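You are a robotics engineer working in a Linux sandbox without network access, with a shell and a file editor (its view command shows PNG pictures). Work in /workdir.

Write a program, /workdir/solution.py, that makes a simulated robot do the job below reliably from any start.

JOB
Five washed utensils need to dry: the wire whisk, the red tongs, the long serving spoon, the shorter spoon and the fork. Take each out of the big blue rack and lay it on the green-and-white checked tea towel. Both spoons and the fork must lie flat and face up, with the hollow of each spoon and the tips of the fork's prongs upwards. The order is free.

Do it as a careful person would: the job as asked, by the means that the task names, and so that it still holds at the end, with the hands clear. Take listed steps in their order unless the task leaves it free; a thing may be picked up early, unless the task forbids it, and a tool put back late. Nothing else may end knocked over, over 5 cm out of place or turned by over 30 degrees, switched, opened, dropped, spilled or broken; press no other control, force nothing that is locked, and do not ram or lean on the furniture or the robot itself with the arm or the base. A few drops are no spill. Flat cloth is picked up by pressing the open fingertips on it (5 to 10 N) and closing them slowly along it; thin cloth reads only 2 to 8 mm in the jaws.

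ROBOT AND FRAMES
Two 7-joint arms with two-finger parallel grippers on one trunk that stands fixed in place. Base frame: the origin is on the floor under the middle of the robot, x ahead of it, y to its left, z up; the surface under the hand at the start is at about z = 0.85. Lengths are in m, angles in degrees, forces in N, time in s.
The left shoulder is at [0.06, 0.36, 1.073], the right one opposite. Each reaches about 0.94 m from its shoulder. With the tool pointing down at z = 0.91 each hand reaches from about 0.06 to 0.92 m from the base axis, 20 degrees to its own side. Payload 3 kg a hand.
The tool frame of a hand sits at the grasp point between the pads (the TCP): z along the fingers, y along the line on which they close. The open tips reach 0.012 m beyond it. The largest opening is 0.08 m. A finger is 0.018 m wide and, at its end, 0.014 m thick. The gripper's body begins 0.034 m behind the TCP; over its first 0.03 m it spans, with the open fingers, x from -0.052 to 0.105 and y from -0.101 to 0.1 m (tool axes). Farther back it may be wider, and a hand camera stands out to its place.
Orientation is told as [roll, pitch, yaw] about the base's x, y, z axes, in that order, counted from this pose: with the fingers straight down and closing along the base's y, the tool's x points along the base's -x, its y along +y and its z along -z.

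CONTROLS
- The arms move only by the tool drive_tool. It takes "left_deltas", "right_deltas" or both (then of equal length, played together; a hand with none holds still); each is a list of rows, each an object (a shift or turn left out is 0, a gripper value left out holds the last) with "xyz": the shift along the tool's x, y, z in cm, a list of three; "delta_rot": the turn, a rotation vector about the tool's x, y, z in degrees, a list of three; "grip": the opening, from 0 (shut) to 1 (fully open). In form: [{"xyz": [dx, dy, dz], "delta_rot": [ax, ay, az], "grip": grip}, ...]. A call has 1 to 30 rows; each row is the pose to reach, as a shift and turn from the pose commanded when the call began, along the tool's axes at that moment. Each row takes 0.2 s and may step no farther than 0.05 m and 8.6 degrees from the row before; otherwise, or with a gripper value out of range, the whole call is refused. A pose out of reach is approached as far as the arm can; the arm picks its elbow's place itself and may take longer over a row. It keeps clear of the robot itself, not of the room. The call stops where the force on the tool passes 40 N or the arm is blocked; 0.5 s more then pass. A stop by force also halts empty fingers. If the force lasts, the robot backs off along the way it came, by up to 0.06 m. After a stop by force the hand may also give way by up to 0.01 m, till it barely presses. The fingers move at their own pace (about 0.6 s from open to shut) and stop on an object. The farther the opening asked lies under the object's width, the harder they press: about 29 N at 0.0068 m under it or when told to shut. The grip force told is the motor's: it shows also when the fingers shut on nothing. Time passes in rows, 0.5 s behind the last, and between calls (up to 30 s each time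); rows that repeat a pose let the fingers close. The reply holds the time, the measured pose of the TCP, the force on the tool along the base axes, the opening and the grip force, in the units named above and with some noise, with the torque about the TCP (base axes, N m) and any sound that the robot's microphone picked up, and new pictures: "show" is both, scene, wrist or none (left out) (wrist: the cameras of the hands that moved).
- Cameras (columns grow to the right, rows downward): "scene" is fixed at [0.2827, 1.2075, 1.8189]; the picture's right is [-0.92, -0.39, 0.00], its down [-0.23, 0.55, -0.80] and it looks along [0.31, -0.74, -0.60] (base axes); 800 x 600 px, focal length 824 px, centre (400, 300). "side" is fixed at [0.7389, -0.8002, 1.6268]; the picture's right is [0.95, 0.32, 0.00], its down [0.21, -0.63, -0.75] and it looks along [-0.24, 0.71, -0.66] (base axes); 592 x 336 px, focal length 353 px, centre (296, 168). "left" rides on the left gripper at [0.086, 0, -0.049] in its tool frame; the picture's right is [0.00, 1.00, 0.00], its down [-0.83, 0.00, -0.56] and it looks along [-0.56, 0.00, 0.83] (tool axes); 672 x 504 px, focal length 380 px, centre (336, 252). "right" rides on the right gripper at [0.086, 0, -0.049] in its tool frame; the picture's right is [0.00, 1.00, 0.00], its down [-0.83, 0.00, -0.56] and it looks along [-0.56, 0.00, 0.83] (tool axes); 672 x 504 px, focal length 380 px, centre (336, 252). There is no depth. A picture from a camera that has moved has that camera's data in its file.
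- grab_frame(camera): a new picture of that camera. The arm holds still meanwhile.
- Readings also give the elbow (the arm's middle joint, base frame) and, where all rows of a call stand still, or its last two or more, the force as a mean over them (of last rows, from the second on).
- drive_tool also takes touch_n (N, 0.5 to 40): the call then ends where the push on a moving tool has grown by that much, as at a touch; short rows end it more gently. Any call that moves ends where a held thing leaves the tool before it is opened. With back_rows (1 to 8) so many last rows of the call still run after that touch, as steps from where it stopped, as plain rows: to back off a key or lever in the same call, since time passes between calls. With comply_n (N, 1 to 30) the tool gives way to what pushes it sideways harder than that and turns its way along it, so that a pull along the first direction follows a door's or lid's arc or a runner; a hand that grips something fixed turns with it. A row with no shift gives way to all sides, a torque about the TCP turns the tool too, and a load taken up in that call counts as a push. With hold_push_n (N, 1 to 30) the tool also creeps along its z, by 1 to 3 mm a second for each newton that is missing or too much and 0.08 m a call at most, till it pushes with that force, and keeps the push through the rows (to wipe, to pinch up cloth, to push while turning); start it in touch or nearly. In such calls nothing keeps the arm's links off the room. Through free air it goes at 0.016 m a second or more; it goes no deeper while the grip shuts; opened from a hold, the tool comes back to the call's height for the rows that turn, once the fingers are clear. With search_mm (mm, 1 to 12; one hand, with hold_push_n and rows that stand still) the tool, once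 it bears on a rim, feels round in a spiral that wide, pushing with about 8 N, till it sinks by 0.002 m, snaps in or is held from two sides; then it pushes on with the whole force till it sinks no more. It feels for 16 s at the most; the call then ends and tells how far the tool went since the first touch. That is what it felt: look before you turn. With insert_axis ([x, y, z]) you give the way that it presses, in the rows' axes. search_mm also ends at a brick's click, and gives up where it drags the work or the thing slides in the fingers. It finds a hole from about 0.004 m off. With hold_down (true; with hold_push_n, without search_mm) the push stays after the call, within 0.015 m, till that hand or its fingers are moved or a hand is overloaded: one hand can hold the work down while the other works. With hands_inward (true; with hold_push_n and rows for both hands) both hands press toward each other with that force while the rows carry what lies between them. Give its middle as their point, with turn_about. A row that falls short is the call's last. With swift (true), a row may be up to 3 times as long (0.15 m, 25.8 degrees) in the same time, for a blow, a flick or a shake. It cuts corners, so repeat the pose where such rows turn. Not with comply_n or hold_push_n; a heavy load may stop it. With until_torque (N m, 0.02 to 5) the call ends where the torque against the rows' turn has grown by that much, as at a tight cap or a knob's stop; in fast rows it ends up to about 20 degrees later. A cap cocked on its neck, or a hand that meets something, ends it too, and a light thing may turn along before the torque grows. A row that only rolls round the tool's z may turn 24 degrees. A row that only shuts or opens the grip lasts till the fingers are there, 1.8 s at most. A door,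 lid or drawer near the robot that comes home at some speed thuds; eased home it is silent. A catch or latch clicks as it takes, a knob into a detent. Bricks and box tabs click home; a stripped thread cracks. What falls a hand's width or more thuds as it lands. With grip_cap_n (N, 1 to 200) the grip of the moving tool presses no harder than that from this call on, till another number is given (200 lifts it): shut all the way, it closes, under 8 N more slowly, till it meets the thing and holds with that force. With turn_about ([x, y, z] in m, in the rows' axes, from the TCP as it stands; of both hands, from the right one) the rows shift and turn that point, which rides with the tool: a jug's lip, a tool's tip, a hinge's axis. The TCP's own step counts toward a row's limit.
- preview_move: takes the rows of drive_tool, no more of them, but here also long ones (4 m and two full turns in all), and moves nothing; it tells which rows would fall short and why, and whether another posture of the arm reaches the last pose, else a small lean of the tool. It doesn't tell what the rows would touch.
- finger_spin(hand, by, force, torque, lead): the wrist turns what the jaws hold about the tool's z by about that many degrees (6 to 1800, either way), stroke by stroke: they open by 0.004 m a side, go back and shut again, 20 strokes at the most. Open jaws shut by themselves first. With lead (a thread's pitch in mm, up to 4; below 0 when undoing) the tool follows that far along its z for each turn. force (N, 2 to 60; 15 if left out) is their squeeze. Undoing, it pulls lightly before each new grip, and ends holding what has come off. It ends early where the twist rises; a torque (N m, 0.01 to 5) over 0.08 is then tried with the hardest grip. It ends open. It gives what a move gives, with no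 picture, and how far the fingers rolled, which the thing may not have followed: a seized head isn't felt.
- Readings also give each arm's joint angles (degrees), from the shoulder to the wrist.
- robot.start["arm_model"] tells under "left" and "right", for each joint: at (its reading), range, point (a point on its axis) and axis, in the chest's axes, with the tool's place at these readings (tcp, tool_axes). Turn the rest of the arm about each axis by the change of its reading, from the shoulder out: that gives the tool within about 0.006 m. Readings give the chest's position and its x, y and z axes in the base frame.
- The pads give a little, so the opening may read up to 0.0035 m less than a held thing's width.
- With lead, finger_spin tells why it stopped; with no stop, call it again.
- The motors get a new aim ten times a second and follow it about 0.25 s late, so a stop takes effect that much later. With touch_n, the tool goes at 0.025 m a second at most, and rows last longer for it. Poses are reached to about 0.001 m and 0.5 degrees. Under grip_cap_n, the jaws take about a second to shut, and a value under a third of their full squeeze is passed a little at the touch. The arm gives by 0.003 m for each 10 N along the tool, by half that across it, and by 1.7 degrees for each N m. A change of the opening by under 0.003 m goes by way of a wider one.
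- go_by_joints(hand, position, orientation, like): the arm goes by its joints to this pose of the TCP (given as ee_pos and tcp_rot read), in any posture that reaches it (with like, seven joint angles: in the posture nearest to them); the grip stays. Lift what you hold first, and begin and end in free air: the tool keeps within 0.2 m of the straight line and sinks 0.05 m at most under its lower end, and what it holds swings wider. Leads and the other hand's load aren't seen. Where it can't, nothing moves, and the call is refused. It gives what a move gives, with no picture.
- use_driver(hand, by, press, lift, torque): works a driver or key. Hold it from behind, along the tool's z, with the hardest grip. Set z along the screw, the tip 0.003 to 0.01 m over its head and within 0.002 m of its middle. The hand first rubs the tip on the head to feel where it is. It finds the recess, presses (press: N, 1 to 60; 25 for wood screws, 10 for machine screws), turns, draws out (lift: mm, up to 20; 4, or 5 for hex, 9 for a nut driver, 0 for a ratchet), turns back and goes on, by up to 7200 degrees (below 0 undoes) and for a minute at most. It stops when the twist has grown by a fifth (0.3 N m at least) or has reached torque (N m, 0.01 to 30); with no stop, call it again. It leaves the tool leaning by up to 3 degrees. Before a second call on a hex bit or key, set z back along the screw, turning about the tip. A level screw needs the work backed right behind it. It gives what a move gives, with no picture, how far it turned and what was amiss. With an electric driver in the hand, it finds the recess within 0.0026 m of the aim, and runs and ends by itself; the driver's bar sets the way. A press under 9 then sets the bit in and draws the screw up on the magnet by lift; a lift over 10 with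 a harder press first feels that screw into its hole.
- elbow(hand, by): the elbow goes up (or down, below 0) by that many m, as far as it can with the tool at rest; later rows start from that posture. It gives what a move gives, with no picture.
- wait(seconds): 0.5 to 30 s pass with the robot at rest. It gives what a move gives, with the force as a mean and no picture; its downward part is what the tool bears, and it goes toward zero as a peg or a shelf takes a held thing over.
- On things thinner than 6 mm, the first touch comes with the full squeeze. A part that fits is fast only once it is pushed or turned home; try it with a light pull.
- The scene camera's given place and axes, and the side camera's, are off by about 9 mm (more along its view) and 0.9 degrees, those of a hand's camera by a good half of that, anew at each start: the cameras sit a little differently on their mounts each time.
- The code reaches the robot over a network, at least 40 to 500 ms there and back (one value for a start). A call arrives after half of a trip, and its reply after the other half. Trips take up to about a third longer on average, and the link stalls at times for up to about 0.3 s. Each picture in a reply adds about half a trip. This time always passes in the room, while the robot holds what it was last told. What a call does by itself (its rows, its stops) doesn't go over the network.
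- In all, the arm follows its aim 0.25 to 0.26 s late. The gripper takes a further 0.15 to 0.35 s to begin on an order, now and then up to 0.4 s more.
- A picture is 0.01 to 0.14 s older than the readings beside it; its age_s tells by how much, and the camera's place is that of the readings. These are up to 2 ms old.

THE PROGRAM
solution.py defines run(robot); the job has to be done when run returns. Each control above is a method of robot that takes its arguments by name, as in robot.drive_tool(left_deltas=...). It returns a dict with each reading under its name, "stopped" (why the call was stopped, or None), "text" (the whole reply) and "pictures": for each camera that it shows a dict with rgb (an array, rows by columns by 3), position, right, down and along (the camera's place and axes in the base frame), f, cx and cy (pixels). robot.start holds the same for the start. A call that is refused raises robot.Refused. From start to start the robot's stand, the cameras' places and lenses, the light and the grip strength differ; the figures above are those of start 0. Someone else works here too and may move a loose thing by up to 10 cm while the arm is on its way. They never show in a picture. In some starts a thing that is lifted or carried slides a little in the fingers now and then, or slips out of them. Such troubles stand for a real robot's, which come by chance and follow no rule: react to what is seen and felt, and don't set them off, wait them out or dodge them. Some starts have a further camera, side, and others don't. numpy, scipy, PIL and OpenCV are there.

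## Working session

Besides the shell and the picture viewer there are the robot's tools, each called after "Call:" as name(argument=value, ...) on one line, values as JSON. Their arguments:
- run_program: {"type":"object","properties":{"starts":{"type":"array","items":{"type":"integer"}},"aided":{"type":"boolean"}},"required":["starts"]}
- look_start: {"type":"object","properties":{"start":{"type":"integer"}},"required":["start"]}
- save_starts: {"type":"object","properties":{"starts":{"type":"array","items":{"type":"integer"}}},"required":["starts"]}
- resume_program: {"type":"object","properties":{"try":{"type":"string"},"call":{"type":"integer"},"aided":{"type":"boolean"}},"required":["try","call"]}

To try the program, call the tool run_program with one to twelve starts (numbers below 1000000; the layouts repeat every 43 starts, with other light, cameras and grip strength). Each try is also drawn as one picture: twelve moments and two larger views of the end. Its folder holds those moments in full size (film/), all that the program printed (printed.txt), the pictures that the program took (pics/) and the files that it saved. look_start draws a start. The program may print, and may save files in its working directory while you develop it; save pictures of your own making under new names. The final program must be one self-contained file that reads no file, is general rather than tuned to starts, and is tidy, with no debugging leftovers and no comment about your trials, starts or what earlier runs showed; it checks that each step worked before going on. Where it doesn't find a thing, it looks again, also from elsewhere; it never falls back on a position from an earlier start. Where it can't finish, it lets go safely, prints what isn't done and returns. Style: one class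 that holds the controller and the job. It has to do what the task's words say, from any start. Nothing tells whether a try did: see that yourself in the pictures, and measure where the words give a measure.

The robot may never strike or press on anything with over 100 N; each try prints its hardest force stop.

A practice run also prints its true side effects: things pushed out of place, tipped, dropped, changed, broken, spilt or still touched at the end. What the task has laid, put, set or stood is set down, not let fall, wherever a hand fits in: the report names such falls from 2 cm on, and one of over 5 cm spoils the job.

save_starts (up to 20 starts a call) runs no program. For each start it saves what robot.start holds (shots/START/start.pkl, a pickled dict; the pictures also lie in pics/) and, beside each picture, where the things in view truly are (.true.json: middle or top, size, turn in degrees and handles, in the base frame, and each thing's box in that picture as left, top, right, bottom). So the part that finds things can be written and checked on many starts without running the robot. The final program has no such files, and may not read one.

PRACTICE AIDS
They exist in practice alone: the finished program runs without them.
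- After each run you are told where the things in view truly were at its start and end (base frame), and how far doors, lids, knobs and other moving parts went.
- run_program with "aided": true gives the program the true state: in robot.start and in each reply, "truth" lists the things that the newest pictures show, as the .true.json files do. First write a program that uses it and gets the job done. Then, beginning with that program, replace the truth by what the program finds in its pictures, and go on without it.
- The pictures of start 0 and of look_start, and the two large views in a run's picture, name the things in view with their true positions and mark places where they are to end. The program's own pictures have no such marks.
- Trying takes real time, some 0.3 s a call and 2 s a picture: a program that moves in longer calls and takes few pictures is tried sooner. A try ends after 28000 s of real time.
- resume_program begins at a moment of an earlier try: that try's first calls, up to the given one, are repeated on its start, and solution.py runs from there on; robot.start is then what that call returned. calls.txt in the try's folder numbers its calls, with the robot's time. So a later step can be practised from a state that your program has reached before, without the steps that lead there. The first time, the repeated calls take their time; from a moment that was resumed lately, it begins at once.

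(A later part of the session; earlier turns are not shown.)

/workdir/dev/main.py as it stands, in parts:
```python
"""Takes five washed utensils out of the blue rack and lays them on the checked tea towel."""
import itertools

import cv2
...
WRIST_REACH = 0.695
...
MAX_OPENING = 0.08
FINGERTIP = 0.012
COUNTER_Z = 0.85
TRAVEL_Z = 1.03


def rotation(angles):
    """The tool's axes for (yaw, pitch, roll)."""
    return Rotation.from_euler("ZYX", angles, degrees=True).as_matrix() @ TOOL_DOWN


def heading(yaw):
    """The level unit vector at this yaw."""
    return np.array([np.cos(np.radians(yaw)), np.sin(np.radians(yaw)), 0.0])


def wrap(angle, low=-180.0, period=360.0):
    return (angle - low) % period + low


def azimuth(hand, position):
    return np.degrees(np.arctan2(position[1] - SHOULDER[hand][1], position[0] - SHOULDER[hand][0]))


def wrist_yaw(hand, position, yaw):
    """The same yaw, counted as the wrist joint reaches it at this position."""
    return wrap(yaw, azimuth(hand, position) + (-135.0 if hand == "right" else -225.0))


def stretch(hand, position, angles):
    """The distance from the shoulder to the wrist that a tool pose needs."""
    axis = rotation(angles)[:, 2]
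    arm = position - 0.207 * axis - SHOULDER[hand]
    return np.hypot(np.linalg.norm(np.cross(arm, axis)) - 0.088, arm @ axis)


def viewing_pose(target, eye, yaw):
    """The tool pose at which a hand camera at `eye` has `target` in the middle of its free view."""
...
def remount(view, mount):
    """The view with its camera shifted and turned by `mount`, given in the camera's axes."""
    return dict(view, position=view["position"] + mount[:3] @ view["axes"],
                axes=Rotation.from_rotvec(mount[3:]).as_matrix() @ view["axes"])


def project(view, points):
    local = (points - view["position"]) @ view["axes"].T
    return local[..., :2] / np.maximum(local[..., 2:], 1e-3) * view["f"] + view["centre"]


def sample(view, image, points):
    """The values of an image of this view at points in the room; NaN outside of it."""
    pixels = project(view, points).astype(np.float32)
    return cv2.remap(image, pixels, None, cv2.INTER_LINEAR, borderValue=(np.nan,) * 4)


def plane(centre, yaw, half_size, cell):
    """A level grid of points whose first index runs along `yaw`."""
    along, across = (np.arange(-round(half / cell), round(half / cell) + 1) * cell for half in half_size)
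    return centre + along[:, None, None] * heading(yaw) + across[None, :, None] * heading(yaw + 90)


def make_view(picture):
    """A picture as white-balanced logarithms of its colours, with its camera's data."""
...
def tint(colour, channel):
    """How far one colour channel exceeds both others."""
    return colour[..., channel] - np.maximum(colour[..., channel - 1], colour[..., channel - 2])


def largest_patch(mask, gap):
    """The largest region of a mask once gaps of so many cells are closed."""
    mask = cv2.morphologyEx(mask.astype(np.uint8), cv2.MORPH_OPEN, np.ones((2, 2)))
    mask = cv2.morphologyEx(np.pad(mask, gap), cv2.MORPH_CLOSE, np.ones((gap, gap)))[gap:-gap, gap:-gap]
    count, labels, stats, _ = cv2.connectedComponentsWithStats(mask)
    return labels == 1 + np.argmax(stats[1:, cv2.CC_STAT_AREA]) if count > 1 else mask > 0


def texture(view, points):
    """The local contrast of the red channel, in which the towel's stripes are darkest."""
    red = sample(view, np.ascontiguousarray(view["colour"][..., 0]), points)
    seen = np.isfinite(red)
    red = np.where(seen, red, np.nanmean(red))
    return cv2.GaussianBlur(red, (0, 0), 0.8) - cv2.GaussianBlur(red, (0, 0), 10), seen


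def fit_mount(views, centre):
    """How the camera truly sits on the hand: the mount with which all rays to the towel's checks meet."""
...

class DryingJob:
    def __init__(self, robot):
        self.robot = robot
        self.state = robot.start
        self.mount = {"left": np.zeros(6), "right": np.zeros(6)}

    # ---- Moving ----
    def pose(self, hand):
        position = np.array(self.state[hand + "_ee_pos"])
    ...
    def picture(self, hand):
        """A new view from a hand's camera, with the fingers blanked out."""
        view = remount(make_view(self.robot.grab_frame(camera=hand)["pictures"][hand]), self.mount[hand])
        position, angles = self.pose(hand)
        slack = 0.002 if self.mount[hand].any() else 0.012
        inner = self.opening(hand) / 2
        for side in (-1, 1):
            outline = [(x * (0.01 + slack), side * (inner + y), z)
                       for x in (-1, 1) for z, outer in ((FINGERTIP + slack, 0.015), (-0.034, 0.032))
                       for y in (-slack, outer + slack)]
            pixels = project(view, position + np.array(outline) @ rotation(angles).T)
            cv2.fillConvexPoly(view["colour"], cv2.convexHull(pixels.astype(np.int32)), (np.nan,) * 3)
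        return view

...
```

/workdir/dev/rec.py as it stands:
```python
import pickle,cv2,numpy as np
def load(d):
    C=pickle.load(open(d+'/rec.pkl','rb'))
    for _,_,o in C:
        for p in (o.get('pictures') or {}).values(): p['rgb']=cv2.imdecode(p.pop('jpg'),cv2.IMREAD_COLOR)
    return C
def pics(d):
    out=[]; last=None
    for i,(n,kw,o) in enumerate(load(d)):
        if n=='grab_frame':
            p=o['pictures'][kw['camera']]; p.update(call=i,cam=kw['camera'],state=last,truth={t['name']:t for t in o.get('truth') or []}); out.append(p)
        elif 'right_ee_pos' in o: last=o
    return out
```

View /workdir/dev/v.png

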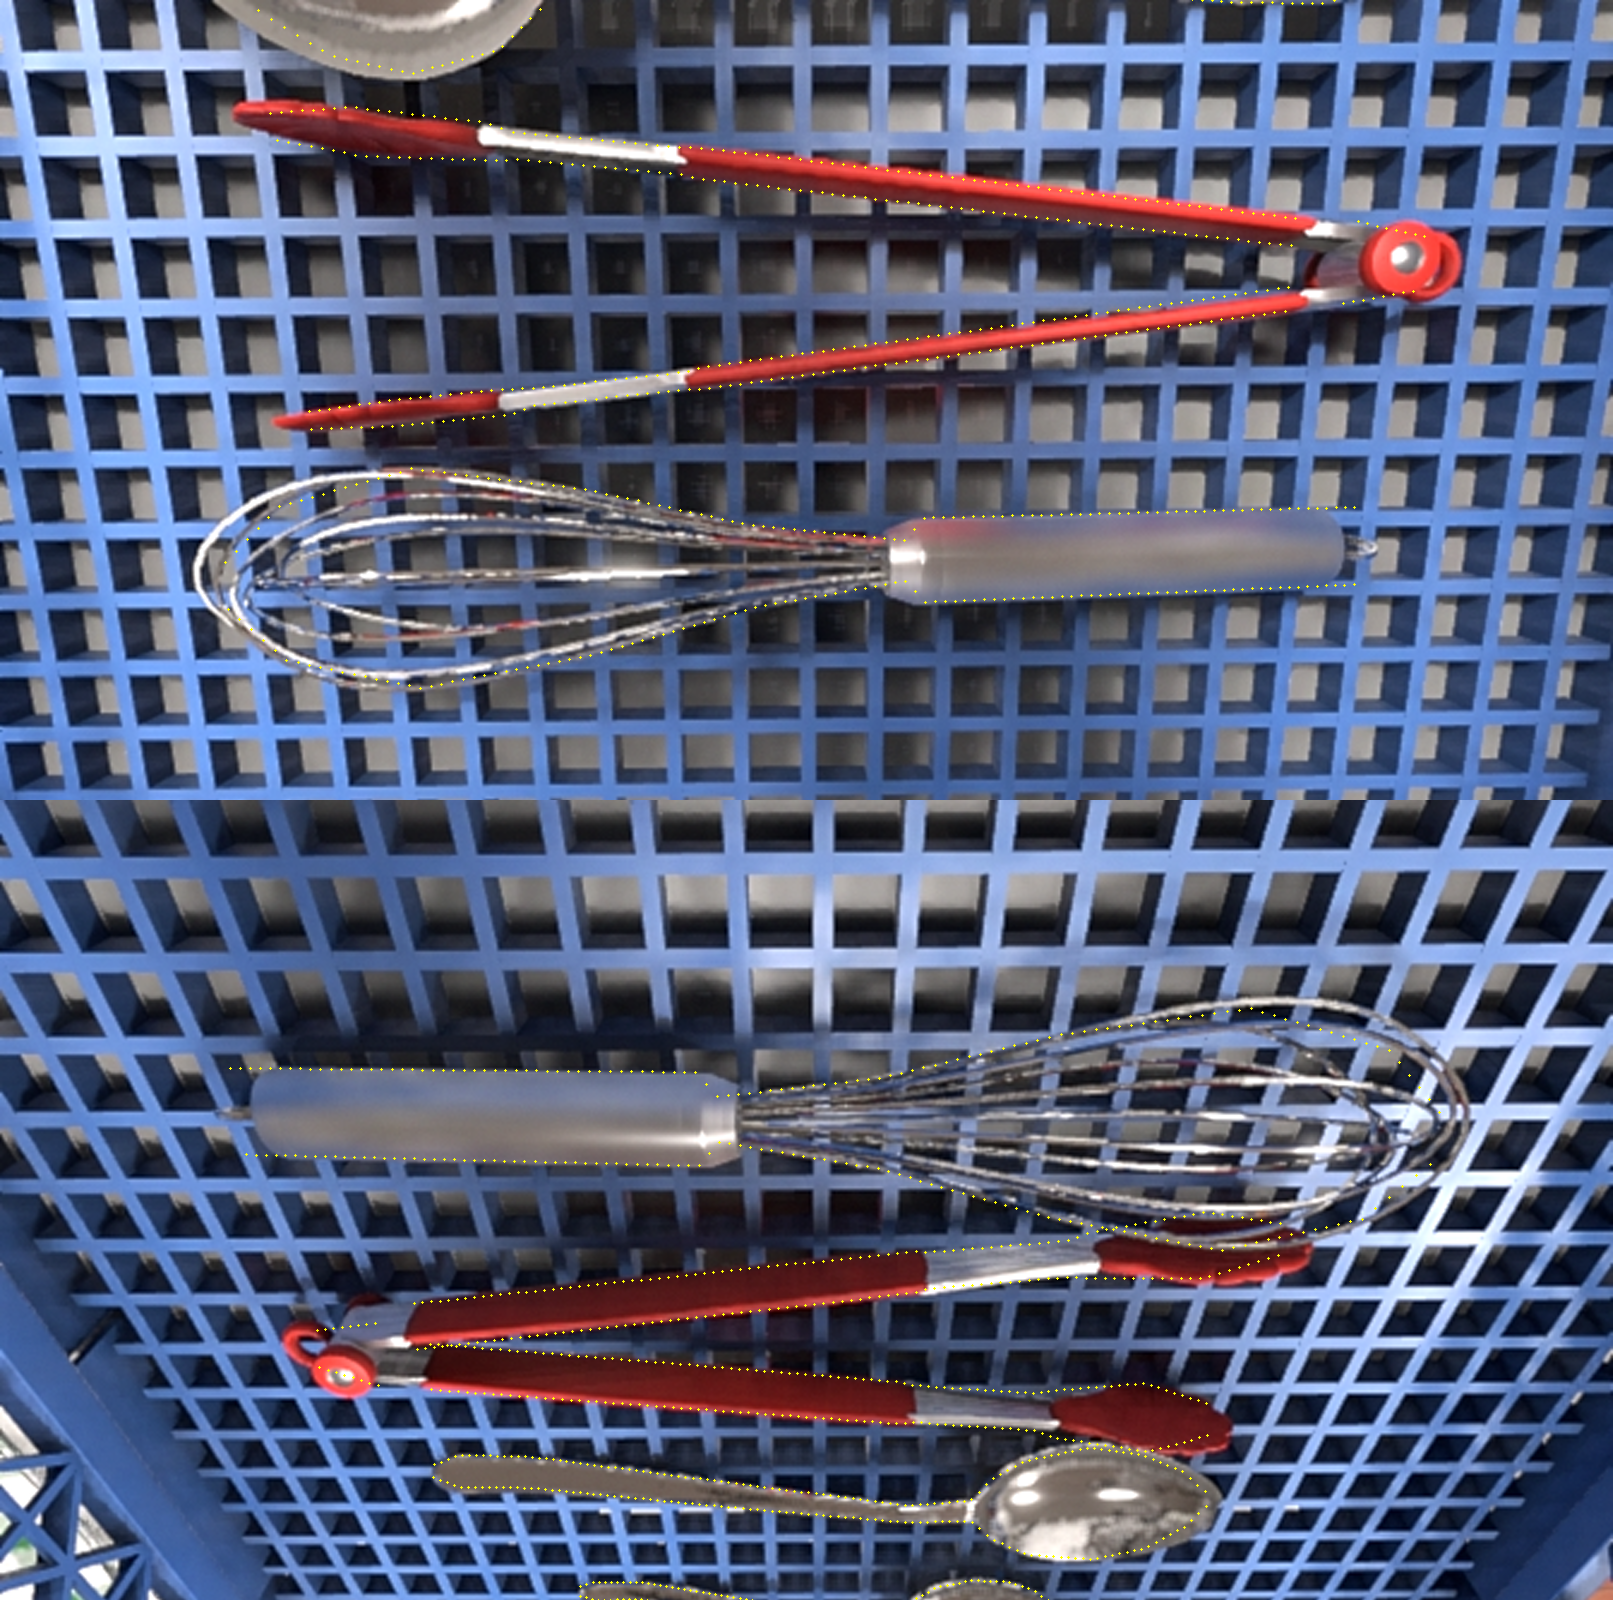

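```bash
cd /workdir; cp dev/main.py dev/main_old.py; python3 - <<'EOF'
s=open('dev/main.py').read()
head=s[:s.index('class DryingJob')]
head=head.replace('''TRAVEL_Z = 1.03
''','''TRAVEL_Z = 1.02
LEAN = 15.0  # the hand holds things at this pitch, which extends its reach and its camera's view
TIP_DEPTH = 0.014  # from the TCP down to the fingertips at that pitch
REST = {"left": np.array([0.35, 0.55, 1.25]), "right": np.array([0.42, -0.25, 1.2])}

# ---- The things ----
RACK_FLOOR_Z = COUNTER_Z + 0.013
RACK_RIM_Z = COUNTER_Z + 0.102
RACK_WALL = 0.012
CLOTH_Z = COUNTER_Z + 0.004
# A utensil's pose is (x, y, z, yaw, pitch, roll) of the point under its middle, with x towards its head.
# Its shape is made of strands of oval sections: (x, y, z, half width, half height) in mm and how solid it is there.
SHAPES = {
    "tongs": [[(-108, 7.5 * side, 15, 2.5, 9, 1), (31, 24 * side, 15, 2.5, 8, 1), (35, 24.5 * side, 15, 2, 8, 0),
               (72, 28 * side, 15, 2, 8, 0), (78, 29 * side, 15, 3, 10, 1), (108, 31.5 * side, 15, 3, 15, 1),
               (129, 33 * side, 15, 2, 6, 1)] for side in (-1, 1)] + [[(-138, 0, 15, 6, 6, 1), (-120, 0, 15, 9, 12, 1)]],
    "serving spoon": [[(-134, 0, 2, 3, 1, 1), (-125, 0, 2, 8.3, 1, 1), (-100, 0, 2.5, 8, 1, 1), (-20, 0, 14, 6, 1, 1),
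                       (32, 0, 21, 4.2, 1, 1), (53, 0, 19.5, 5, 1, 1), (60, 0, 19, 15, 2, 1), (72, 0, 18, 24, 3, 1),
                       (94, 0, 16, 28.5, 3, 1), (112, 0, 15, 24, 3, 1), (126, 0, 14, 14, 2, 1), (134, 0, 14, 3, 1, 1)]],
    "spoon": [[(-94, 0, 2, 3, 1, 1), (-88, 0, 2, 6, 1, 1), (-70, 0, 2, 5.7, 1, 1), (-10, 0, 12.5, 3.8, 1, 1),
               (20, 0, 17, 2.8, 1, 1), (34, 0, 16, 3.5, 1, 1), (40, 0, 15, 11, 1, 1), (50, 0, 13, 17, 2, 1),
               (64, 0, 12, 19.5, 2, 1), (78, 0, 11, 17, 2, 1), (88, 0, 11, 11, 1, 1), (94, 0, 11, 3, 1, 1)]],
    "fork": [[(-96, 0, 2, 3, 1, 1), (-90, 0, 2, 5, 1, 1), (-75, 0, 2, 4.7, 1, 1), (-20, 0, 9, 3.6, 1, 1),
              (5, 0, 11, 2.8, 1, 1), (15, 0, 11, 2.5, 1, 1), (25, 0, 9, 6.5, 1, 1), (35, 0, 7, 11, 1, 1),
              (48, 0, 3, 12, 1, 1), (52, 0, 2, 12, 1, 0.5), (62, 0, 1, 12, 1, 0.5), (80, 0, 7, 12, 1, 0.5),
              (97, 0, 20, 11, 1, 0.4)]],
    "whisk": [[(-134, 0, 11, 10, 10, 1), (-24, 0, 17, 10.5, 10.5, 1), (-16, 0, 17, 5, 5, 1), (20, 0, 20, 11, 11, 0.7),
               (60, 0, 23, 21, 21, 0.4), (100, 0, 26, 27, 27, 0.3), (125, 0, 28, 22, 22, 0.3), (143, 0, 29, 6, 6, 0.3)]],
}
GRIP_AT = {"tongs": -0.03, "serving spoon": -0.01, "spoon": -0.005, "fork": -0.012, "whisk": -0.052}
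HELD_WIDTH = {"tongs": (0.008, 0.03), "serving spoon": (0.0015, 0.017), "spoon": (0.0015, 0.012),
              "fork": (0.0015, 0.012), "whisk": (0.015, 0.025)}
NEEDS_LEVEL = {"tongs": 0.1, "serving spoon": 1.0, "spoon": 1.0, "fork": 1.0, "whisk": 0.4}
FACE_UP = ("serving spoon", "spoon", "fork")
MAX_TILT = 22.0
SEEN = 0.42  # the least agreement between a shape and the pictures that counts as seeing it
''')
head=head.replace('import itertools\n','import functools\nimport itertools\n')
body='''# ---- The towel and the rack ----
def outline(views, centre, channel, half_size=0.36):
    """The rectangle (middle, yaw, half sizes) round the largest green or blue patch on a level plane."""
    cell = 0.004
    grid = plane(centre, 0.0, (half_size, half_size), cell)
    least, gap = {1: (0.06, 11), 2: (0.2, 5)}[channel]
    tints = np.array([tint(sample(view, cv2.blur(view["colour"], (2, 2)), grid), channel) for view in views])
    patch = largest_patch((tints > least).sum(axis=0) > 0.4 * np.isfinite(tints).sum(axis=0), gap)
    if patch.sum() * cell ** 2 < 0.025:
        return None
    middle, size, yaw = cv2.minAreaRect(grid[patch][:, :2].astype(np.float32))
    return np.array([*middle, centre[2]]), yaw, np.array(size) / 2 + cell / 2


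def relief(views, centre, yaw, half_size):
    """A 4 mm grid of points on the towel, each at the height where the views agree on its pattern."""
    grid = plane(centre, yaw, half_size, 0.001)
    heights = COUNTER_Z + np.arange(-0.004, 0.047, 0.002)
    discord = []
    for height in heights:
        grid[..., 2] = height
        contrast, seen = map(np.array, zip(*(texture(view, grid) for view in views)))
        count = np.maximum(seen.sum(axis=0), 2).astype(np.float32)
        spread = (seen * (contrast - (seen * contrast).sum(axis=0) / count) ** 2).sum(axis=0) / (count - 1)
        discord.append(cv2.GaussianBlur(spread, (0, 0), 4)[::4, ::4] + 1e-6)
    weight = (np.min(discord, axis=0) / discord) ** 12
    grid = grid[::4, ::4].copy()
    grid[..., 2] = cv2.medianBlur(np.float32(np.tensordot(heights, weight, 1) / weight.sum(axis=0)), 3)
    return grid


def within(rectangle, points):
    """How far points lie inside a rectangle."""
    middle, yaw, half_size = rectangle
    return (half_size - np.abs((points - middle) @ np.array([heading(yaw), heading(yaw + 90)]).T)).min(axis=-1)


def walls(rack):
    """Points on both faces of the rack's walls."""
    middle, yaw, half_size = rack
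    line = np.linspace(-1, 1, 51)
    square = np.vstack([np.column_stack([line, 0 * line + side])[:, ::order] for side in (-1, 1) for order in (-1, 1)])
    axes = np.array([heading(yaw), heading(yaw + 90)])
    return np.vstack([middle + square * (half_size - inset) @ axes - [0, 0, depth]
                      for inset in (0, RACK_WALL) for depth in (0, 0.02, 0.04)])


# ---- The utensils ----
@functools.cache
def sections(name):
    """The utensil's sections at close steps, in m."""
    rows = []
    for strand in map(np.array, SHAPES[name]):
        along = np.arange(strand[0, 0], strand[-1, 0], 2.5)
        rows.append(np.column_stack([np.interp(along, strand[:, 0], column) for column in strand.T]))
    return np.vstack(rows) * ([0.001] * 5 + [1])


def half_width(name, along):
    strand = np.array(SHAPES[name][0]) / 1000
    return np.interp(along, strand[:, 0], np.abs(strand[:, 1]) + strand[:, 3])


def frame(pose):
    return Rotation.from_euler("ZYX", pose[..., 3:], degrees=True).as_matrix()


def spine(name, pose):
    """The middles of the utensil's sections in the room."""
    return pose[:3] + sections(name)[:, :3] @ frame(pose).T


def skin(name, pose):
    """Points on the utensil's sides and top."""
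    shape, middles, side = sections(name), spine(name, pose), heading(pose[3] + 90)
    return np.vstack([middles + shape[:, 3:4] * side, middles - shape[:, 3:4] * side, middles + shape[:, 4:5] * [0, 0, 1]])


def distance_to(name, pose, points):
    """How far points lie outside the utensil's outline, seen from above."""
    along, aside = ((points - pose[:3]) @ heading(pose[3] + turn) for turn in (0, 90))
    ends = sections(name)[:, 0]
    return np.maximum(np.abs(aside) - half_width(name, along), np.maximum(ends.min() - along, along - ends.max()))


def tilt(pose):
    return np.degrees(np.arccos(frame(pose)[2, 2]))


def turned_over(name, pose):
    """The pose in which the utensil would rest face down at the same place."""
    shape, pitches = sections(name), np.arange(-15.0, 15.0)
    lifts = np.max(shape[:, 2] + shape[:, 4] + np.outer(np.tan(np.radians(pitches)), shape[:, 0]), axis=1)
    return pose + [0, 0, lifts.min(), 0, pitches[np.argmin(lifts)], 180]


def features(view, name):
    """The view's colours, and how like the utensil each pixel is: red for the tongs, else colourless."""
    colour = view["colour"]
    if name == "tongs":
        alike = tint(colour, 0) / 0.3 - 0.5
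    else:
        green = colour[..., 1] - (colour[..., 0] + colour[..., 2]) / 2
        alike = 1.15 - np.maximum(np.maximum(tint(colour, 2) / 0.3, green / 0.1), tint(colour, 0) / 0.5)
    return np.dstack([colour, np.clip(alike, 0, 1)]).astype(np.float32)


def unbroken(alike, window):
    """The likeness, much lessened where the rack's bars or the towel's stripes cross within the window."""
    alike = np.nan_to_num(alike, nan=1.0)
    return 0.25 * alike + 0.75 * cv2.morphologyEx(alike, cv2.MORPH_OPEN, np.ones(window))


def agreement(view, image, shape, poses, band):
    """For each pose and section, how well the image shows the section's two edges and what lies between them."""
    axes = frame(poses)
    middle = poses[:, None, :3] + shape[:, :3] @ axes.transpose(0, 2, 1)
    normal = np.cross(axes[:, None, :, 0], middle - view["position"])
    normal /= np.linalg.norm(normal, axis=2, keepdims=True)
    extent = np.linalg.norm(normal @ axes[:, :, 1:] * shape[:, 3:5], axis=2, keepdims=True)
    centre = project(view, middle)
    rim = project(view, middle + normal * extent) - centre
    margin = band / np.maximum(np.linalg.norm(rim, axis=2, keepdims=True), 0.1)
    inner, outer = np.maximum(1 - margin, 0), 1 + margin
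    spots = np.array([centre + share * rim for share in (-outer, -inner, 0, inner, outer)], np.float32)
    values = cv2.remap(image, spots.reshape(-1, len(shape), 2), None, cv2.INTER_LINEAR, borderValue=(np.nan,) * 4)
    values[..., 3] = unbroken(values[..., 3], (1, 13))
    values = values.reshape(5, len(poses), len(shape), 4)
    step = np.linalg.norm(values[[0, 4], ..., :3] - values[[1, 3], ..., :3], axis=3)
    contrast = values[1:4, ..., 3].mean(axis=0) - values[[0, 4], ..., 3].mean(axis=0)
    return 0.5 * (step / (step + 0.3)).mean(axis=0) + contrast * shape[:, 5] + 0 * values[2, ..., 0]


def refine(views, name, pose, spread):
    """The pose near this one that agrees best with the views, and its agreement.

    `spread` tells how far to search: along, across and up, then in yaw, pitch and roll."""
    shape = sections(name)
    weight = np.tile(np.where(shape[:, 3] > 0.011, 1 + shape[:, 5], 1.0), len(views))
    images = [features(view, name) for view in views]
    random = np.random.default_rng(0)
    spread, axes = np.array(spread), np.array([heading(pose[3]), heading(pose[3] + 90), [0, 0, 1]])
    for band in (5, 4, 3, 2.5, 2, 2, 1.5, 1.5, 1.5, 1.5, 1.5, 1.5):
        steps = np.vstack([np.zeros(6), random.normal(size=(160, 6)) * spread])
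        poses = pose + np.hstack([steps[:, :3] @ axes, steps[:, 3:]])
        marks = np.hstack([agreement(view, image, shape, poses, band) for view, image in zip(views, images)])
        scores = np.nan_to_num(marks) @ weight / (np.isfinite(marks) @ weight + 5)
        best = np.argsort(-scores)[:10]
        pose = poses[best[:4]].mean(axis=0)
        spread = 0.55 * spread + 0.45 * steps[best].std(axis=0)
    return poses[best[0]], scores[best[0]]


def stencils(name, cell):
    """The utensil from above, as weights for the likeness and for the edges of an image."""
    shape = sections(name)
    outside = np.abs(np.arange(-22, 23) * cell - shape[:, 1:2]) - shape[:, 3:4]
    zones = np.array([outside < 0, (outside > 0.001) & (outside < 0.007), np.abs(outside) < 0.0015], np.float32)
    body, surround, rim = zones / np.maximum(zones.sum(axis=2, keepdims=True), 1)
    rows = np.abs(np.arange(-75, 76)[:, None] * cell - shape[:, 0]) / cell
    share = np.maximum(1 - rows, 0) / len(shape)
    return np.float32(share @ ((body - surround) * shape[:, 5:])), np.float32(share @ rim)


def guesses(view, name, region, count=6):
    """Rough poses at which the utensil may lie in a rectangle, from a view from above."""
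    cell, centre = 0.002, region[0]
    body, rim = stencils(name, cell)
    image = features(dict(view, colour=cv2.GaussianBlur(view["colour"], (0, 0), 0.6)), name)
    peaks = []
    for yaw in range(0, 180, 3):
        grid = plane(centre + [0, 0, 0.01], yaw, np.max(region[2]) * 1.1 + np.array([0.13, 0.044]), cell)
        flat = sample(view, image, grid)
        inside = np.isfinite(flat[..., 3]) & (within(region, grid) > 0)
        step = np.nan_to_num(np.linalg.norm(np.gradient(flat[..., :3], axis=1), axis=2))
        alike = np.where(inside, unbroken(flat[..., 3], (17, 1)), np.float32(0.3))
        for turn, way in ((0, 1), (180, -1)):
            score = (cv2.matchTemplate(alike, body[::way].copy(), cv2.TM_CCORR)
                     + 0.5 * cv2.matchTemplate(inside * step / (step + 0.15), rim[::way].copy(), cv2.TM_CCORR))
            for _ in range(3):
                row, column = np.unravel_index(np.argmax(score), score.shape)
                peaks.append((score[row, column], [*grid[row + 75, column + 22, :2], centre[2], yaw + turn, 0, 0]))
                score[max(row - 50, 0):row + 50, max(column - 8, 0):column + 8] = -1
    chosen = []
    for _, pose in sorted(peaks, reverse=True):
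        if len(chosen) < count and not any(abs(wrap(pose[3] - other[3])) < 20 and distance_to(name, other, pose[:3]) < 0.015
                                           for other in chosen):
            chosen.append(np.array(pose))
    return chosen


def cheapest(costs, clash):
    """One option from each list of costs, with the least sum; clash(i, j) adds a cost to each pair of options."""
    choices, totals = np.zeros((1, 0), int), np.zeros(1)
    for later, cost in enumerate(costs):
        sums = totals[:, None] + cost + sum(clash(earlier, later)[choices[:, earlier]] for earlier in range(later))
        kept = np.argsort(sums, axis=None)[:20000]
        choices, totals = np.column_stack([choices[kept // len(cost)], kept % len(cost)]), sums.flat[kept]
    return choices[0]


def search(views, names, region, spread, known):
    """The poses of those of these utensils that the views show in a rectangle, apart from the known ones."""
    def same(name, pose, other, other_pose):
        return np.mean(distance_to(other, other_pose, spine(name, pose)) < 0.003) > 0.45

    options = []
    for name in names:
        rough = guesses(views[0], name, region)
        fits = [refine(views, name, pose, spread) for pose in rough]
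        if name in FACE_UP:
            fits += [refine(views, name, turned_over(name, pose), spread) for pose in rough]
        options.append([(pose, score) for pose, score in fits if not any(same(name, pose, *item) for item in known.items())]
                       + [(None, SEEN)])

    def clash(first, second):
        return np.array([[a is not None and b is not None
                          and (same(names[first], a, names[second], b) or same(names[second], b, names[first], a))
                          for b, _ in options[second]] for a, _ in options[first]], float)

    choice = cheapest([np.array([-score for _, score in fits]) for fits in options], clash)
    return {name: fits[index][0] for name, fits, index in zip(names, options, choice) if fits[index][0] is not None}


# ---- Room for the hand ----
def clearance(position, angles, opening, obstacles):
    """The least distance from the fingers and the hand's body to these points."""
    local = (obstacles - position) @ rotation(angles)
    local[:, 1] = np.abs(local[:, 1])
    boxes = np.array([[(-0.009, opening / 2, -0.034), (0.009, opening / 2 + 0.016, FINGERTIP)],
                      [(-0.052, -0.101, -0.2), (0.105, 0.101, -0.034)]])
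    return np.maximum(boxes[:, :1] - local, local - boxes[:, 1:]).max(axis=2).min()


def hand_pose(pose, along, facing):
    """The tool pose that grips a lying utensil so far from its middle; the camera is over its head if facing > 0."""
    position = pose[:3] + along * heading(pose[3]) + [0, 0, TIP_DEPTH + 0.001]
    return position, np.array([pose[3] + 90 + 90 * facing, LEAN, 0.0])


def reachable(hand, position, angles):
    turn = wrist_yaw(hand, position, angles[0]) - azimuth(hand, position) + (0 if hand == "right" else 90)
    return -115 < turn < 205 and all(stretch(hand, np.array([*position[:2], height]), angles) < WRIST_REACH + 0.015
                                     for height in (position[2], TRAVEL_Z))


def release_opening(name):
    return 2 * half_width(name, GRIP_AT[name]) + 0.012


class DryingJob:
    """Moves the arms, looks, and takes the utensils over one by one."""

    def __init__(self, robot):
        self.robot = robot
        self.state = robot.start
        self.mount = np.zeros(6)
        self.rack = self.towel = self.surface = None
        self.spots = {}  # for each utensil, the places on the towel where it could be laid
        self.poses = {}  # where each utensil was last seen
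        self.laid = set()  # those that were set down on the towel and seen to lie well

    # ---- Moving ----
    def pose(self, hand="right"):
        position = np.array(self.state[hand + "_ee_pos"])
        roll, pitch, yaw = self.state[hand + "_tcp_rot"]
        return position, np.array([wrist_yaw(hand, position, yaw), pitch, roll])

    def opening(self, hand="right"):
        return self.state[hand + "_gripper_width"]

    def settle(self, seconds=0.5):
        self.state = self.robot.wait(seconds=seconds)

    def move(self, position=None, angles=None, opening=None, step=0.04, rest=1, hand="right", **options):
        """Drives the tool straight to a pose; tells whether it got there without a stop."""
        start, start_angles = self.pose(hand)
        position = start if position is None else np.asarray(position, float)
        angles = start_angles if angles is None else np.array([wrist_yaw(hand, position, angles[0]), *angles[1:]])
        count = int(max(np.linalg.norm(position - start) / step, np.abs(angles - start_angles).sum() / 7.5)) + 1
        shares = np.append(np.arange(1, count + 1) / count, np.ones(rest))
        origin, axes = start, rotation(start_angles)
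        for part in np.array_split(shares, (len(shares) - 1) // 28 + 1):
            path = [(start + share * (position - start), rotation(start_angles + share * (angles - start_angles)))
                    for share in part]
            rows = [{"xyz": (100 * (point - origin) @ axes).tolist(),
                     "delta_rot": Rotation.from_matrix(axes.T @ turned).as_rotvec(degrees=True).tolist()}
                    for point, turned in path]
            if opening is not None:
                rows[0]["grip"] = min(opening / MAX_OPENING, 1.0)
            self.state = self.robot.drive_tool(**{hand + "_deltas": rows}, **options)
            origin, axes = path[-1]
            if self.state["stopped"] or np.linalg.norm(self.pose(hand)[0] - origin) > 0.025:
                return False
        return np.linalg.norm(self.pose(hand)[0] - position) < 0.008

    def move_to_height(self, height, hand="right", **options):
        return self.move([*self.pose(hand)[0][:2], height], hand=hand, **options)

    def travel(self, position, angles, opening=None, hand="right"):
        """Goes to a pose by a way above the rack's rim."""
        if self.pose(hand)[0][2] < TRAVEL_Z - 0.01 and not self.move_to_height(TRAVEL_Z, hand):
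            return False
        above = [*position[:2], max(position[2], TRAVEL_Z)]
        return self.move(above, angles, opening, hand=hand)

    def set_fingers(self, opening, hand="right", **options):
        self.state = self.robot.drive_tool(**{hand + "_deltas": [{"grip": min(opening / MAX_OPENING, 1.0)}] * 3}, **options)

    def feel_down(self, lowest, force, hand="right"):
        """Lowers the tool slowly till it touches something, then eases off; tells whether it touched."""
        if self.move_to_height(lowest, hand, step=0.001, rest=2, touch_n=force) or not self.state["stopped"]:
            return False
        self.settle()
        return True

    def holds(self, name, hand="right"):
        return HELD_WIDTH[name][0] < self.opening(hand) < HELD_WIDTH[name][1]

    # ---- Looking ----
    def picture(self):
        """A new view from the right hand's camera, with the fingers blanked out."""
        self.settle()
        view = remount(make_view(self.robot.grab_frame(camera="right")["pictures"]["right"]), self.mount)
        position, angles = self.pose()
        slack = 0.002 if self.mount.any() else 0.012
        for side in (-1, 1):
            corners = [(x * (0.01 + slack), side * (self.opening() / 2 + y), z)
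                       for x in (-1, 1) for z, outer in ((FINGERTIP + slack, 0.015), (-0.034, 0.032))
                       for y in (-slack, outer + slack)]
            pixels = project(view, position + np.array(corners) @ rotation(angles).T)
            cv2.fillConvexPoly(view["colour"], cv2.convexHull(pixels.astype(np.int32)), (np.nan,) * 3)
        return view

    def look(self, target, offset, yaw):
        """A view of a point from this offset, or from as near to that as the arm reaches."""
        eye = target + offset
        while stretch("right", *viewing_pose(target, eye, yaw)) > WRIST_REACH and eye[0] > 0.2:
            eye = eye - 0.01 * heading(azimuth("right", eye))
        self.travel(*viewing_pose(target, eye, yaw), opening=MAX_OPENING)
        return self.picture()

    def locate(self, what, height, channel):
        """Roughly where the large green or blue thing is; if the first pictures don't show it, looks along the counter."""
        views = [make_view(picture) for picture in self.robot.start["pictures"].values()]
        ahead = np.array([0.5, 0.0, height])
        for aside in (0.0, -0.35, 0.3, -0.65, None):
            found = [box for view in views if (box := outline([view], ahead, channel, 0.9))]
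            if found:
                return max(found, key=lambda box: box[2].prod())[0]
            if aside is None:
                raise RuntimeError(f"the {what} is nowhere to be seen")
            views = [self.look(ahead + [0, aside, 0], np.array([-0.1, 0, 0.42]), 0.0)]

    def map_towel(self, centre):
        """Looks at the towel from several sides, for the camera's mount and the towel's outline and folds."""
        out = azimuth("right", centre)
        stations = ((0, -0.04, 0.0, 0.0), (0, -0.14, 0.07, 0.04), (0, -0.14, -0.08, -0.04),
                    (70, -0.03, -0.08, 0.0), (140, -0.10, 0.06, 0.04), (140, 0.02, -0.04, -0.04))
        views = [self.look(centre + aim * heading(out + 90),
                           ahead * heading(out) + (aside - aim) * heading(out + 90) + [0, 0, 0.37], out + turn)
                 for turn, ahead, aside, aim in stations]
        if not self.mount.any():
            self.mount = fit_mount(views, centre)
            views = [remount(view, self.mount) for view in views]
        towel = outline(views, centre, 1)
        if towel is None:
            raise RuntimeError("the towel's outline can't be made out")
        middle, yaw, half_size = towel
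        if half_size[0] > half_size[1]:
            yaw, half_size = yaw + 90, half_size[::-1]
        self.towel = middle, wrap(yaw, -90, 180), half_size
        self.surface = relief(views, middle, self.towel[1], half_size + 0.016)
        self.spots = {}

    def view_rack(self, centre, turn=0.0):
        """Views into the rack from above and at a slant; they also give the rack's outline."""
        floor = np.array([*centre[:2], RACK_FLOOR_Z])
        views = [self.look(floor, np.array([0, 0, 0.48]), 90 + turn),
                 self.look(floor, [0, 0, 0.34] - 0.19 * heading(turn), turn)]
        if self.rack is None:
            self.rack = outline(views, np.array([*centre[:2], RACK_RIM_Z]), 2)
            if self.rack is None:
                raise RuntimeError("the rack's outline can't be made out")
        return views

    def view_towel(self, centre=None, height=0.27):
        """Views of a place on the towel from above and from either side of the laid utensils."""
        centre, yaw = self.towel[0] if centre is None else centre, self.towel[1]
        return [self.look(centre, [0, 0, height] + aside * heading(yaw + 90), yaw + 90) for aside in (-0.02, -0.2)] + [
            self.look(centre, [0, 0, height - 0.04] + 0.13 * heading(yaw + 90) - 0.05 * heading(yaw), yaw + 180)]

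    def survey(self):
        """Finds the utensils that aren't laid yet: in the rack, else on the counter; looks twice for any not seen."""
        self.poses = {name: self.poses[name] for name in self.laid}
        for turn in (0.0, 90.0):
            missing = [name for name in SHAPES if name not in self.poses]
            if missing:
                views = self.view_rack(self.rack[0], turn)
                floor = np.array([*self.rack[0][:2], RACK_FLOOR_Z]), self.rack[1], self.rack[2] - RACK_WALL
                self.poses.update(search(views, missing, floor, (0.008, 0.002, 0.001, 2, 0.5, 0), self.poses))
            missing = [name for name in SHAPES if name not in self.poses]
            if missing:
                middle, yaw, half_size = self.towel
                views = self.view_towel(middle + turn / 1800 * heading(yaw), 0.38)
                self.poses.update(search(views, missing, (middle, yaw, half_size + 0.08),
                                         (0.008, 0.003, 0.004, 2, 2, 5), self.poses))

    # ---- Choosing ----
    def obstacles(self, name):
        return np.vstack([walls(self.rack)] + [skin(other, pose) for other, pose in self.poses.items() if other != name])

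    def cover(self, name, pose, fingers=False):
        """How near each point of the towel's grid is to the utensil, or to the fingers letting it go."""
        distance = distance_to(name, pose, self.surface)
        if fingers:
            along, aside = ((self.surface - pose[:3]) @ heading(pose[3] + turn) for turn in (0, 90))
            distance = np.minimum(distance, np.maximum(np.abs(along - GRIP_AT[name]) - 0.01,
                                                       np.abs(aside) - release_opening(name) / 2 - 0.014))
        return np.float32(np.clip(1 - distance / 0.007, 0, 1))

    def find_spots(self, name):
        """For each lane across the towel and either way round, the best pose for the utensil and its cost."""
        middle, yaw, half_size = self.towel
        lengthwise, sideways = np.gradient(self.surface[..., 2], 0.004)
        inside = within(self.towel, self.surface)
        unevenness = np.minimum(sideways ** 2 + 0.05 * lengthwise ** 2, 0.4) + 5 * (self.surface[..., 2] - COUNTER_Z)
        burden = np.where(inside > 0.008, NEEDS_LEVEL[name] * unevenness, 0) + np.clip(0.3 - 30 * inside, 0, 0.6)
        rack, spots = walls(self.rack), []
        for lane, facing in itertools.product(np.arange(0.012 - half_size[1], half_size[1] - 0.012, 0.004), (1, -1)):
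            options = []
            for shift in (0.0, -0.015, 0.015, -0.03, 0.03):
                pose = np.array([*middle + lane * heading(yaw + 90) + shift * heading(yaw), yaw + 90 - 90 * facing, 0, 0])
                grip = hand_pose(pose, GRIP_AT[name], facing)
                if reachable("right", *grip) and clearance(*grip, MAX_OPENING, rack) > 0.005:
                    cover = self.cover(name, pose)
                    ends = 0.3 + ((self.surface - pose[:3]) @ heading(yaw) / sections(name)[:, 0].max()) ** 2
                    weight = ends * cover / np.maximum(cover.sum(axis=1, keepdims=True), 1)
                    options.append((np.average(burden, weights=weight) + 0.1 * abs(shift), facing, pose))
            spots += sorted(options, key=lambda option: option[0])[:1]
        if not spots:
            raise RuntimeError("the towel is out of reach")
        return spots

    def choose_spot(self, name, facing=None):
        """The pose for this utensil that leaves the best places for the others, and the way round to hold it."""
        names = [name] + [other for other in SHAPES if other != name and other not in self.laid]
        for other in set(names) - set(self.spots):
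            self.spots[other] = self.find_spots(other)
        bare, with_fingers = ([np.array([self.cover(other, pose, fingers).ravel() for _, _, pose in self.spots[other]])
                               for other in names] for fingers in (False, True))
        taken = sum((self.cover(other, pose).ravel() for other, pose in self.poses.items() if other != name),
                    np.zeros(bare[0].shape[1]))
        costs = [np.array([cost for cost, _, _ in self.spots[other]]) + 0.004 * covers @ taken
                 for other, covers in zip(names, with_fingers)]
        if facing is not None:
            costs[0] += [way != facing for _, way, _ in self.spots[name]]
        index = cheapest(costs, lambda earlier, later: 0.004 * bare[earlier] @ with_fingers[later].T)[0]
        return self.spots[name][index][1:]

    def choose_grasp(self, name, facing):
        """The grasp with the most room: (tool position, angles, opening, place along the utensil, facing), or None."""
        pose, obstacles, options = self.poses[name], self.obstacles(name), []
        ground = RACK_FLOOR_Z if within(self.rack, pose[:3]) > 0 else CLOTH_Z
        for way, slide in itertools.product((1, -1), (0.0, -0.012, 0.012, -0.025, -0.04)):
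            along = GRIP_AT[name] + slide
            position, angles = hand_pose(np.array([*pose[:2], ground, *pose[3:]]), along, way)
            if not reachable("right", position, angles):
                continue
            for aside, play in itertools.product(np.arange(-0.028, 0.029, 0.004), (0.012, 0.008, 0.005)):
                opening = 2 * (half_width(name, along) + abs(aside) + play)
                spot = position + aside * heading(pose[3] + 90)
                if opening <= MAX_OPENING and (room := clearance(spot, angles, opening, obstacles)) > 0.001:
                    cost = 0.03 * (way != facing) + 0.7 * abs(slide) + abs(aside) - play - 3 * min(room, 0.005)
                    options.append((cost, (spot, angles, opening, along, way)))
        return min(options, key=lambda option: option[0])[1] if options else None

    # ---- The job ----
    def still_there(self, name):
        """Looks at the utensil from where the hand is; tells whether it lies where it was, and notes its exact pose."""
        before = self.poses[name]
        pose, score = refine([self.picture()], name, before, (0.005, 0.002, 0, 1, 0, 0))
        if score < SEEN or np.linalg.norm(pose[:2] - before[:2]) > 0.008 or abs(pose[3] - before[3]) > 4:
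            return False
        self.poses[name] = pose
        return True

    def pick(self, name, facing):
        """Grips and lifts the utensil; gives the place along it and the way round that it is held, or None."""
        grasp = self.choose_grasp(name, facing)
        if grasp is None:
            return None
        position, angles, opening, along, facing = grasp
        if not (self.travel(position, angles, opening) and self.move(position + [0, 0, 0.055], angles, step=0.012)
                and self.still_there(name) and (grasp := self.choose_grasp(name, facing)) and grasp[4] == facing):
            return None
        position, angles, opening, along, facing = grasp
        if not (self.move(position + [0, 0, 0.045], angles, opening, rest=2)
                and self.move(position + [0, 0, 0.005], angles, step=0.004, touch_n=4) and self.still_there(name)):
            return None
        if self.feel_down(position[2] - 0.005, 3):
            self.move_to_height(self.pose()[0][2] + 0.001)
        self.set_fingers(0.0)
        if self.holds(name) and self.move_to_height(position[2] + 0.02, step=0.005) and self.holds(name):
            return along, facing
        return None

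    def place(self, name, along, facing):
        """Carries the held utensil to the towel and sets it down; tells whether it was set down."""
        _, pose = self.choose_spot(name, facing)
        position, angles = hand_pose(pose, along, facing)
        if not (self.move_to_height(TRAVEL_Z, step=0.02) and self.holds(name)):
            return False
        turning = np.array([*self.rack[0][:2], TRAVEL_Z])
        if not (self.move(turning, angles) and self.move([*position[:2], TRAVEL_Z], angles, rest=2) and self.holds(name)):
            return False
        rise = self.surface[distance_to(name, pose, self.surface) < 0, 2].clip(max=CLOTH_Z + 0.02).max() - CLOTH_Z
        if not (self.move(position + [0, 0, 0.05], angles, step=0.02, rest=2) and self.holds(name)):
            return False
        self.move(position + [0, 0, 0.008], angles, step=0.004, touch_n=3)
        if not self.feel_down(position[2] - 0.008, 2.5) or not self.holds(name):
            return False
        self.move_to_height(self.pose()[0][2] + 0.001)
        self.open_gently(release_opening(name))
        self.poses[name] = pose
        return True

    def open_gently(self, opening, hand="right"):
        """Opens the fingers and draws them up and away."""
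        for width in np.arange(opening, self.opening(hand), -0.01)[::-1]:
            self.set_fingers(width, hand)
        self.move_to_height(self.pose(hand)[0][2] + 0.03, hand, step=0.008)

    def lies_well(self, name, views):
        """Tells whether the views show the utensil on the towel where it was set down, and face up if it has to be."""
        pose, score = refine(views, name, self.poses[name], (0.005, 0.004, 0.003, 2, 2, 6))
        self.poses[name] = pose
        on_towel = np.mean(within(self.towel, spine(name, pose)) > 0) > 0.8
        return score > 0.25 and on_towel and (name not in FACE_UP or tilt(pose) < MAX_TILT)

    def let_go(self, hand="right"):
        """Puts down whatever the hand still holds, straight below it, and raises the hand."""
        if self.state[hand + "_grip_force"] > 3:
            if self.opening(hand) > 0.0015:
                self.move_to_height(COUNTER_Z, hand, step=0.003, touch_n=3)
            self.open_gently(self.opening(hand) + 0.03, hand)
        self.move_to_height(max(self.pose(hand)[0][2], TRAVEL_Z), hand, step=0.02)

    def work(self):
        self.move(REST["left"], (0, 0, 0), hand="left")
        rack = self.locate("rack", RACK_RIM_Z, 2)
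        self.map_towel(self.locate("towel", CLOTH_Z, 1))
        self.view_rack(rack)
        failures = dict.fromkeys(SHAPES, 0)
        while len(self.laid) < len(SHAPES):
            self.survey()
            waiting = [name for name in SHAPES if name in self.poses and name not in self.laid and failures[name] < 4]
            if not waiting:
                return
            name = min(waiting, key=failures.get)
            hold = self.pick(name, self.choose_spot(name)[0])
            if hold and self.place(name, *hold) and self.lies_well(name, self.view_towel(self.poses[name][:3])):
                self.laid.add(name)
            else:
                failures[name] += 1
                self.let_go()

    def run(self):
        try:
            self.work()
        except (RuntimeError, self.robot.Refused) as trouble:
            print("Stopped early:", trouble)
        self.let_go()
        self.travel(REST["right"], (0, 0, 0), MAX_OPENING)
        left = [name for name in SHAPES if name not in self.laid]
        print("Not laid on the towel: " + ", ".join(left) if left else "All five utensils lie on the towel.")


def run(robot):
    DryingJob(robot).run()
'''
open('dev/main.py','w').write(head+body)
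EOF
cat > dev/harness.py <<'EOF'


# ======== practice harness ========
import pickle as _pk, time as _time, traceback as _tb
np.set_printoptions(precision=4, suppress=True, linewidth=200)
_R = [None]
def log(*a):
    with open('log.txt', 'a') as f: print(f'[{len(_R[0].calls) - 1 if _R[0] else 0}]', *a, file=f)
def _short(x):
    if isinstance(x, np.ndarray): return np.array2string(x.round(3) if x.shape != (6,) else np.append(x[:3].round(4), x[3:].round(1)), separator=',').replace(' ', '')
    if isinstance(x, dict): return '{' + ' '.join(f'{k}:{_short(v)}' for k, v in x.items()) + '}' if 'colour' not in x else 'view'
    if isinstance(x, (list, tuple)): return '(' + ' '.join(map(_short, x)) + ')'
    return f'{x:.4g}' if isinstance(x, float) else str(x)
class _Rec:
    def __init__(s, robot):
        s._r = robot; s.start = robot.start; s.Refused = robot.Refused; s.calls = [('start', {}, robot.start)]; s.truth = {}; s.notes = []
        s.see(robot.start)
    def see(s, out):
        for t in out.get('truth') or []:
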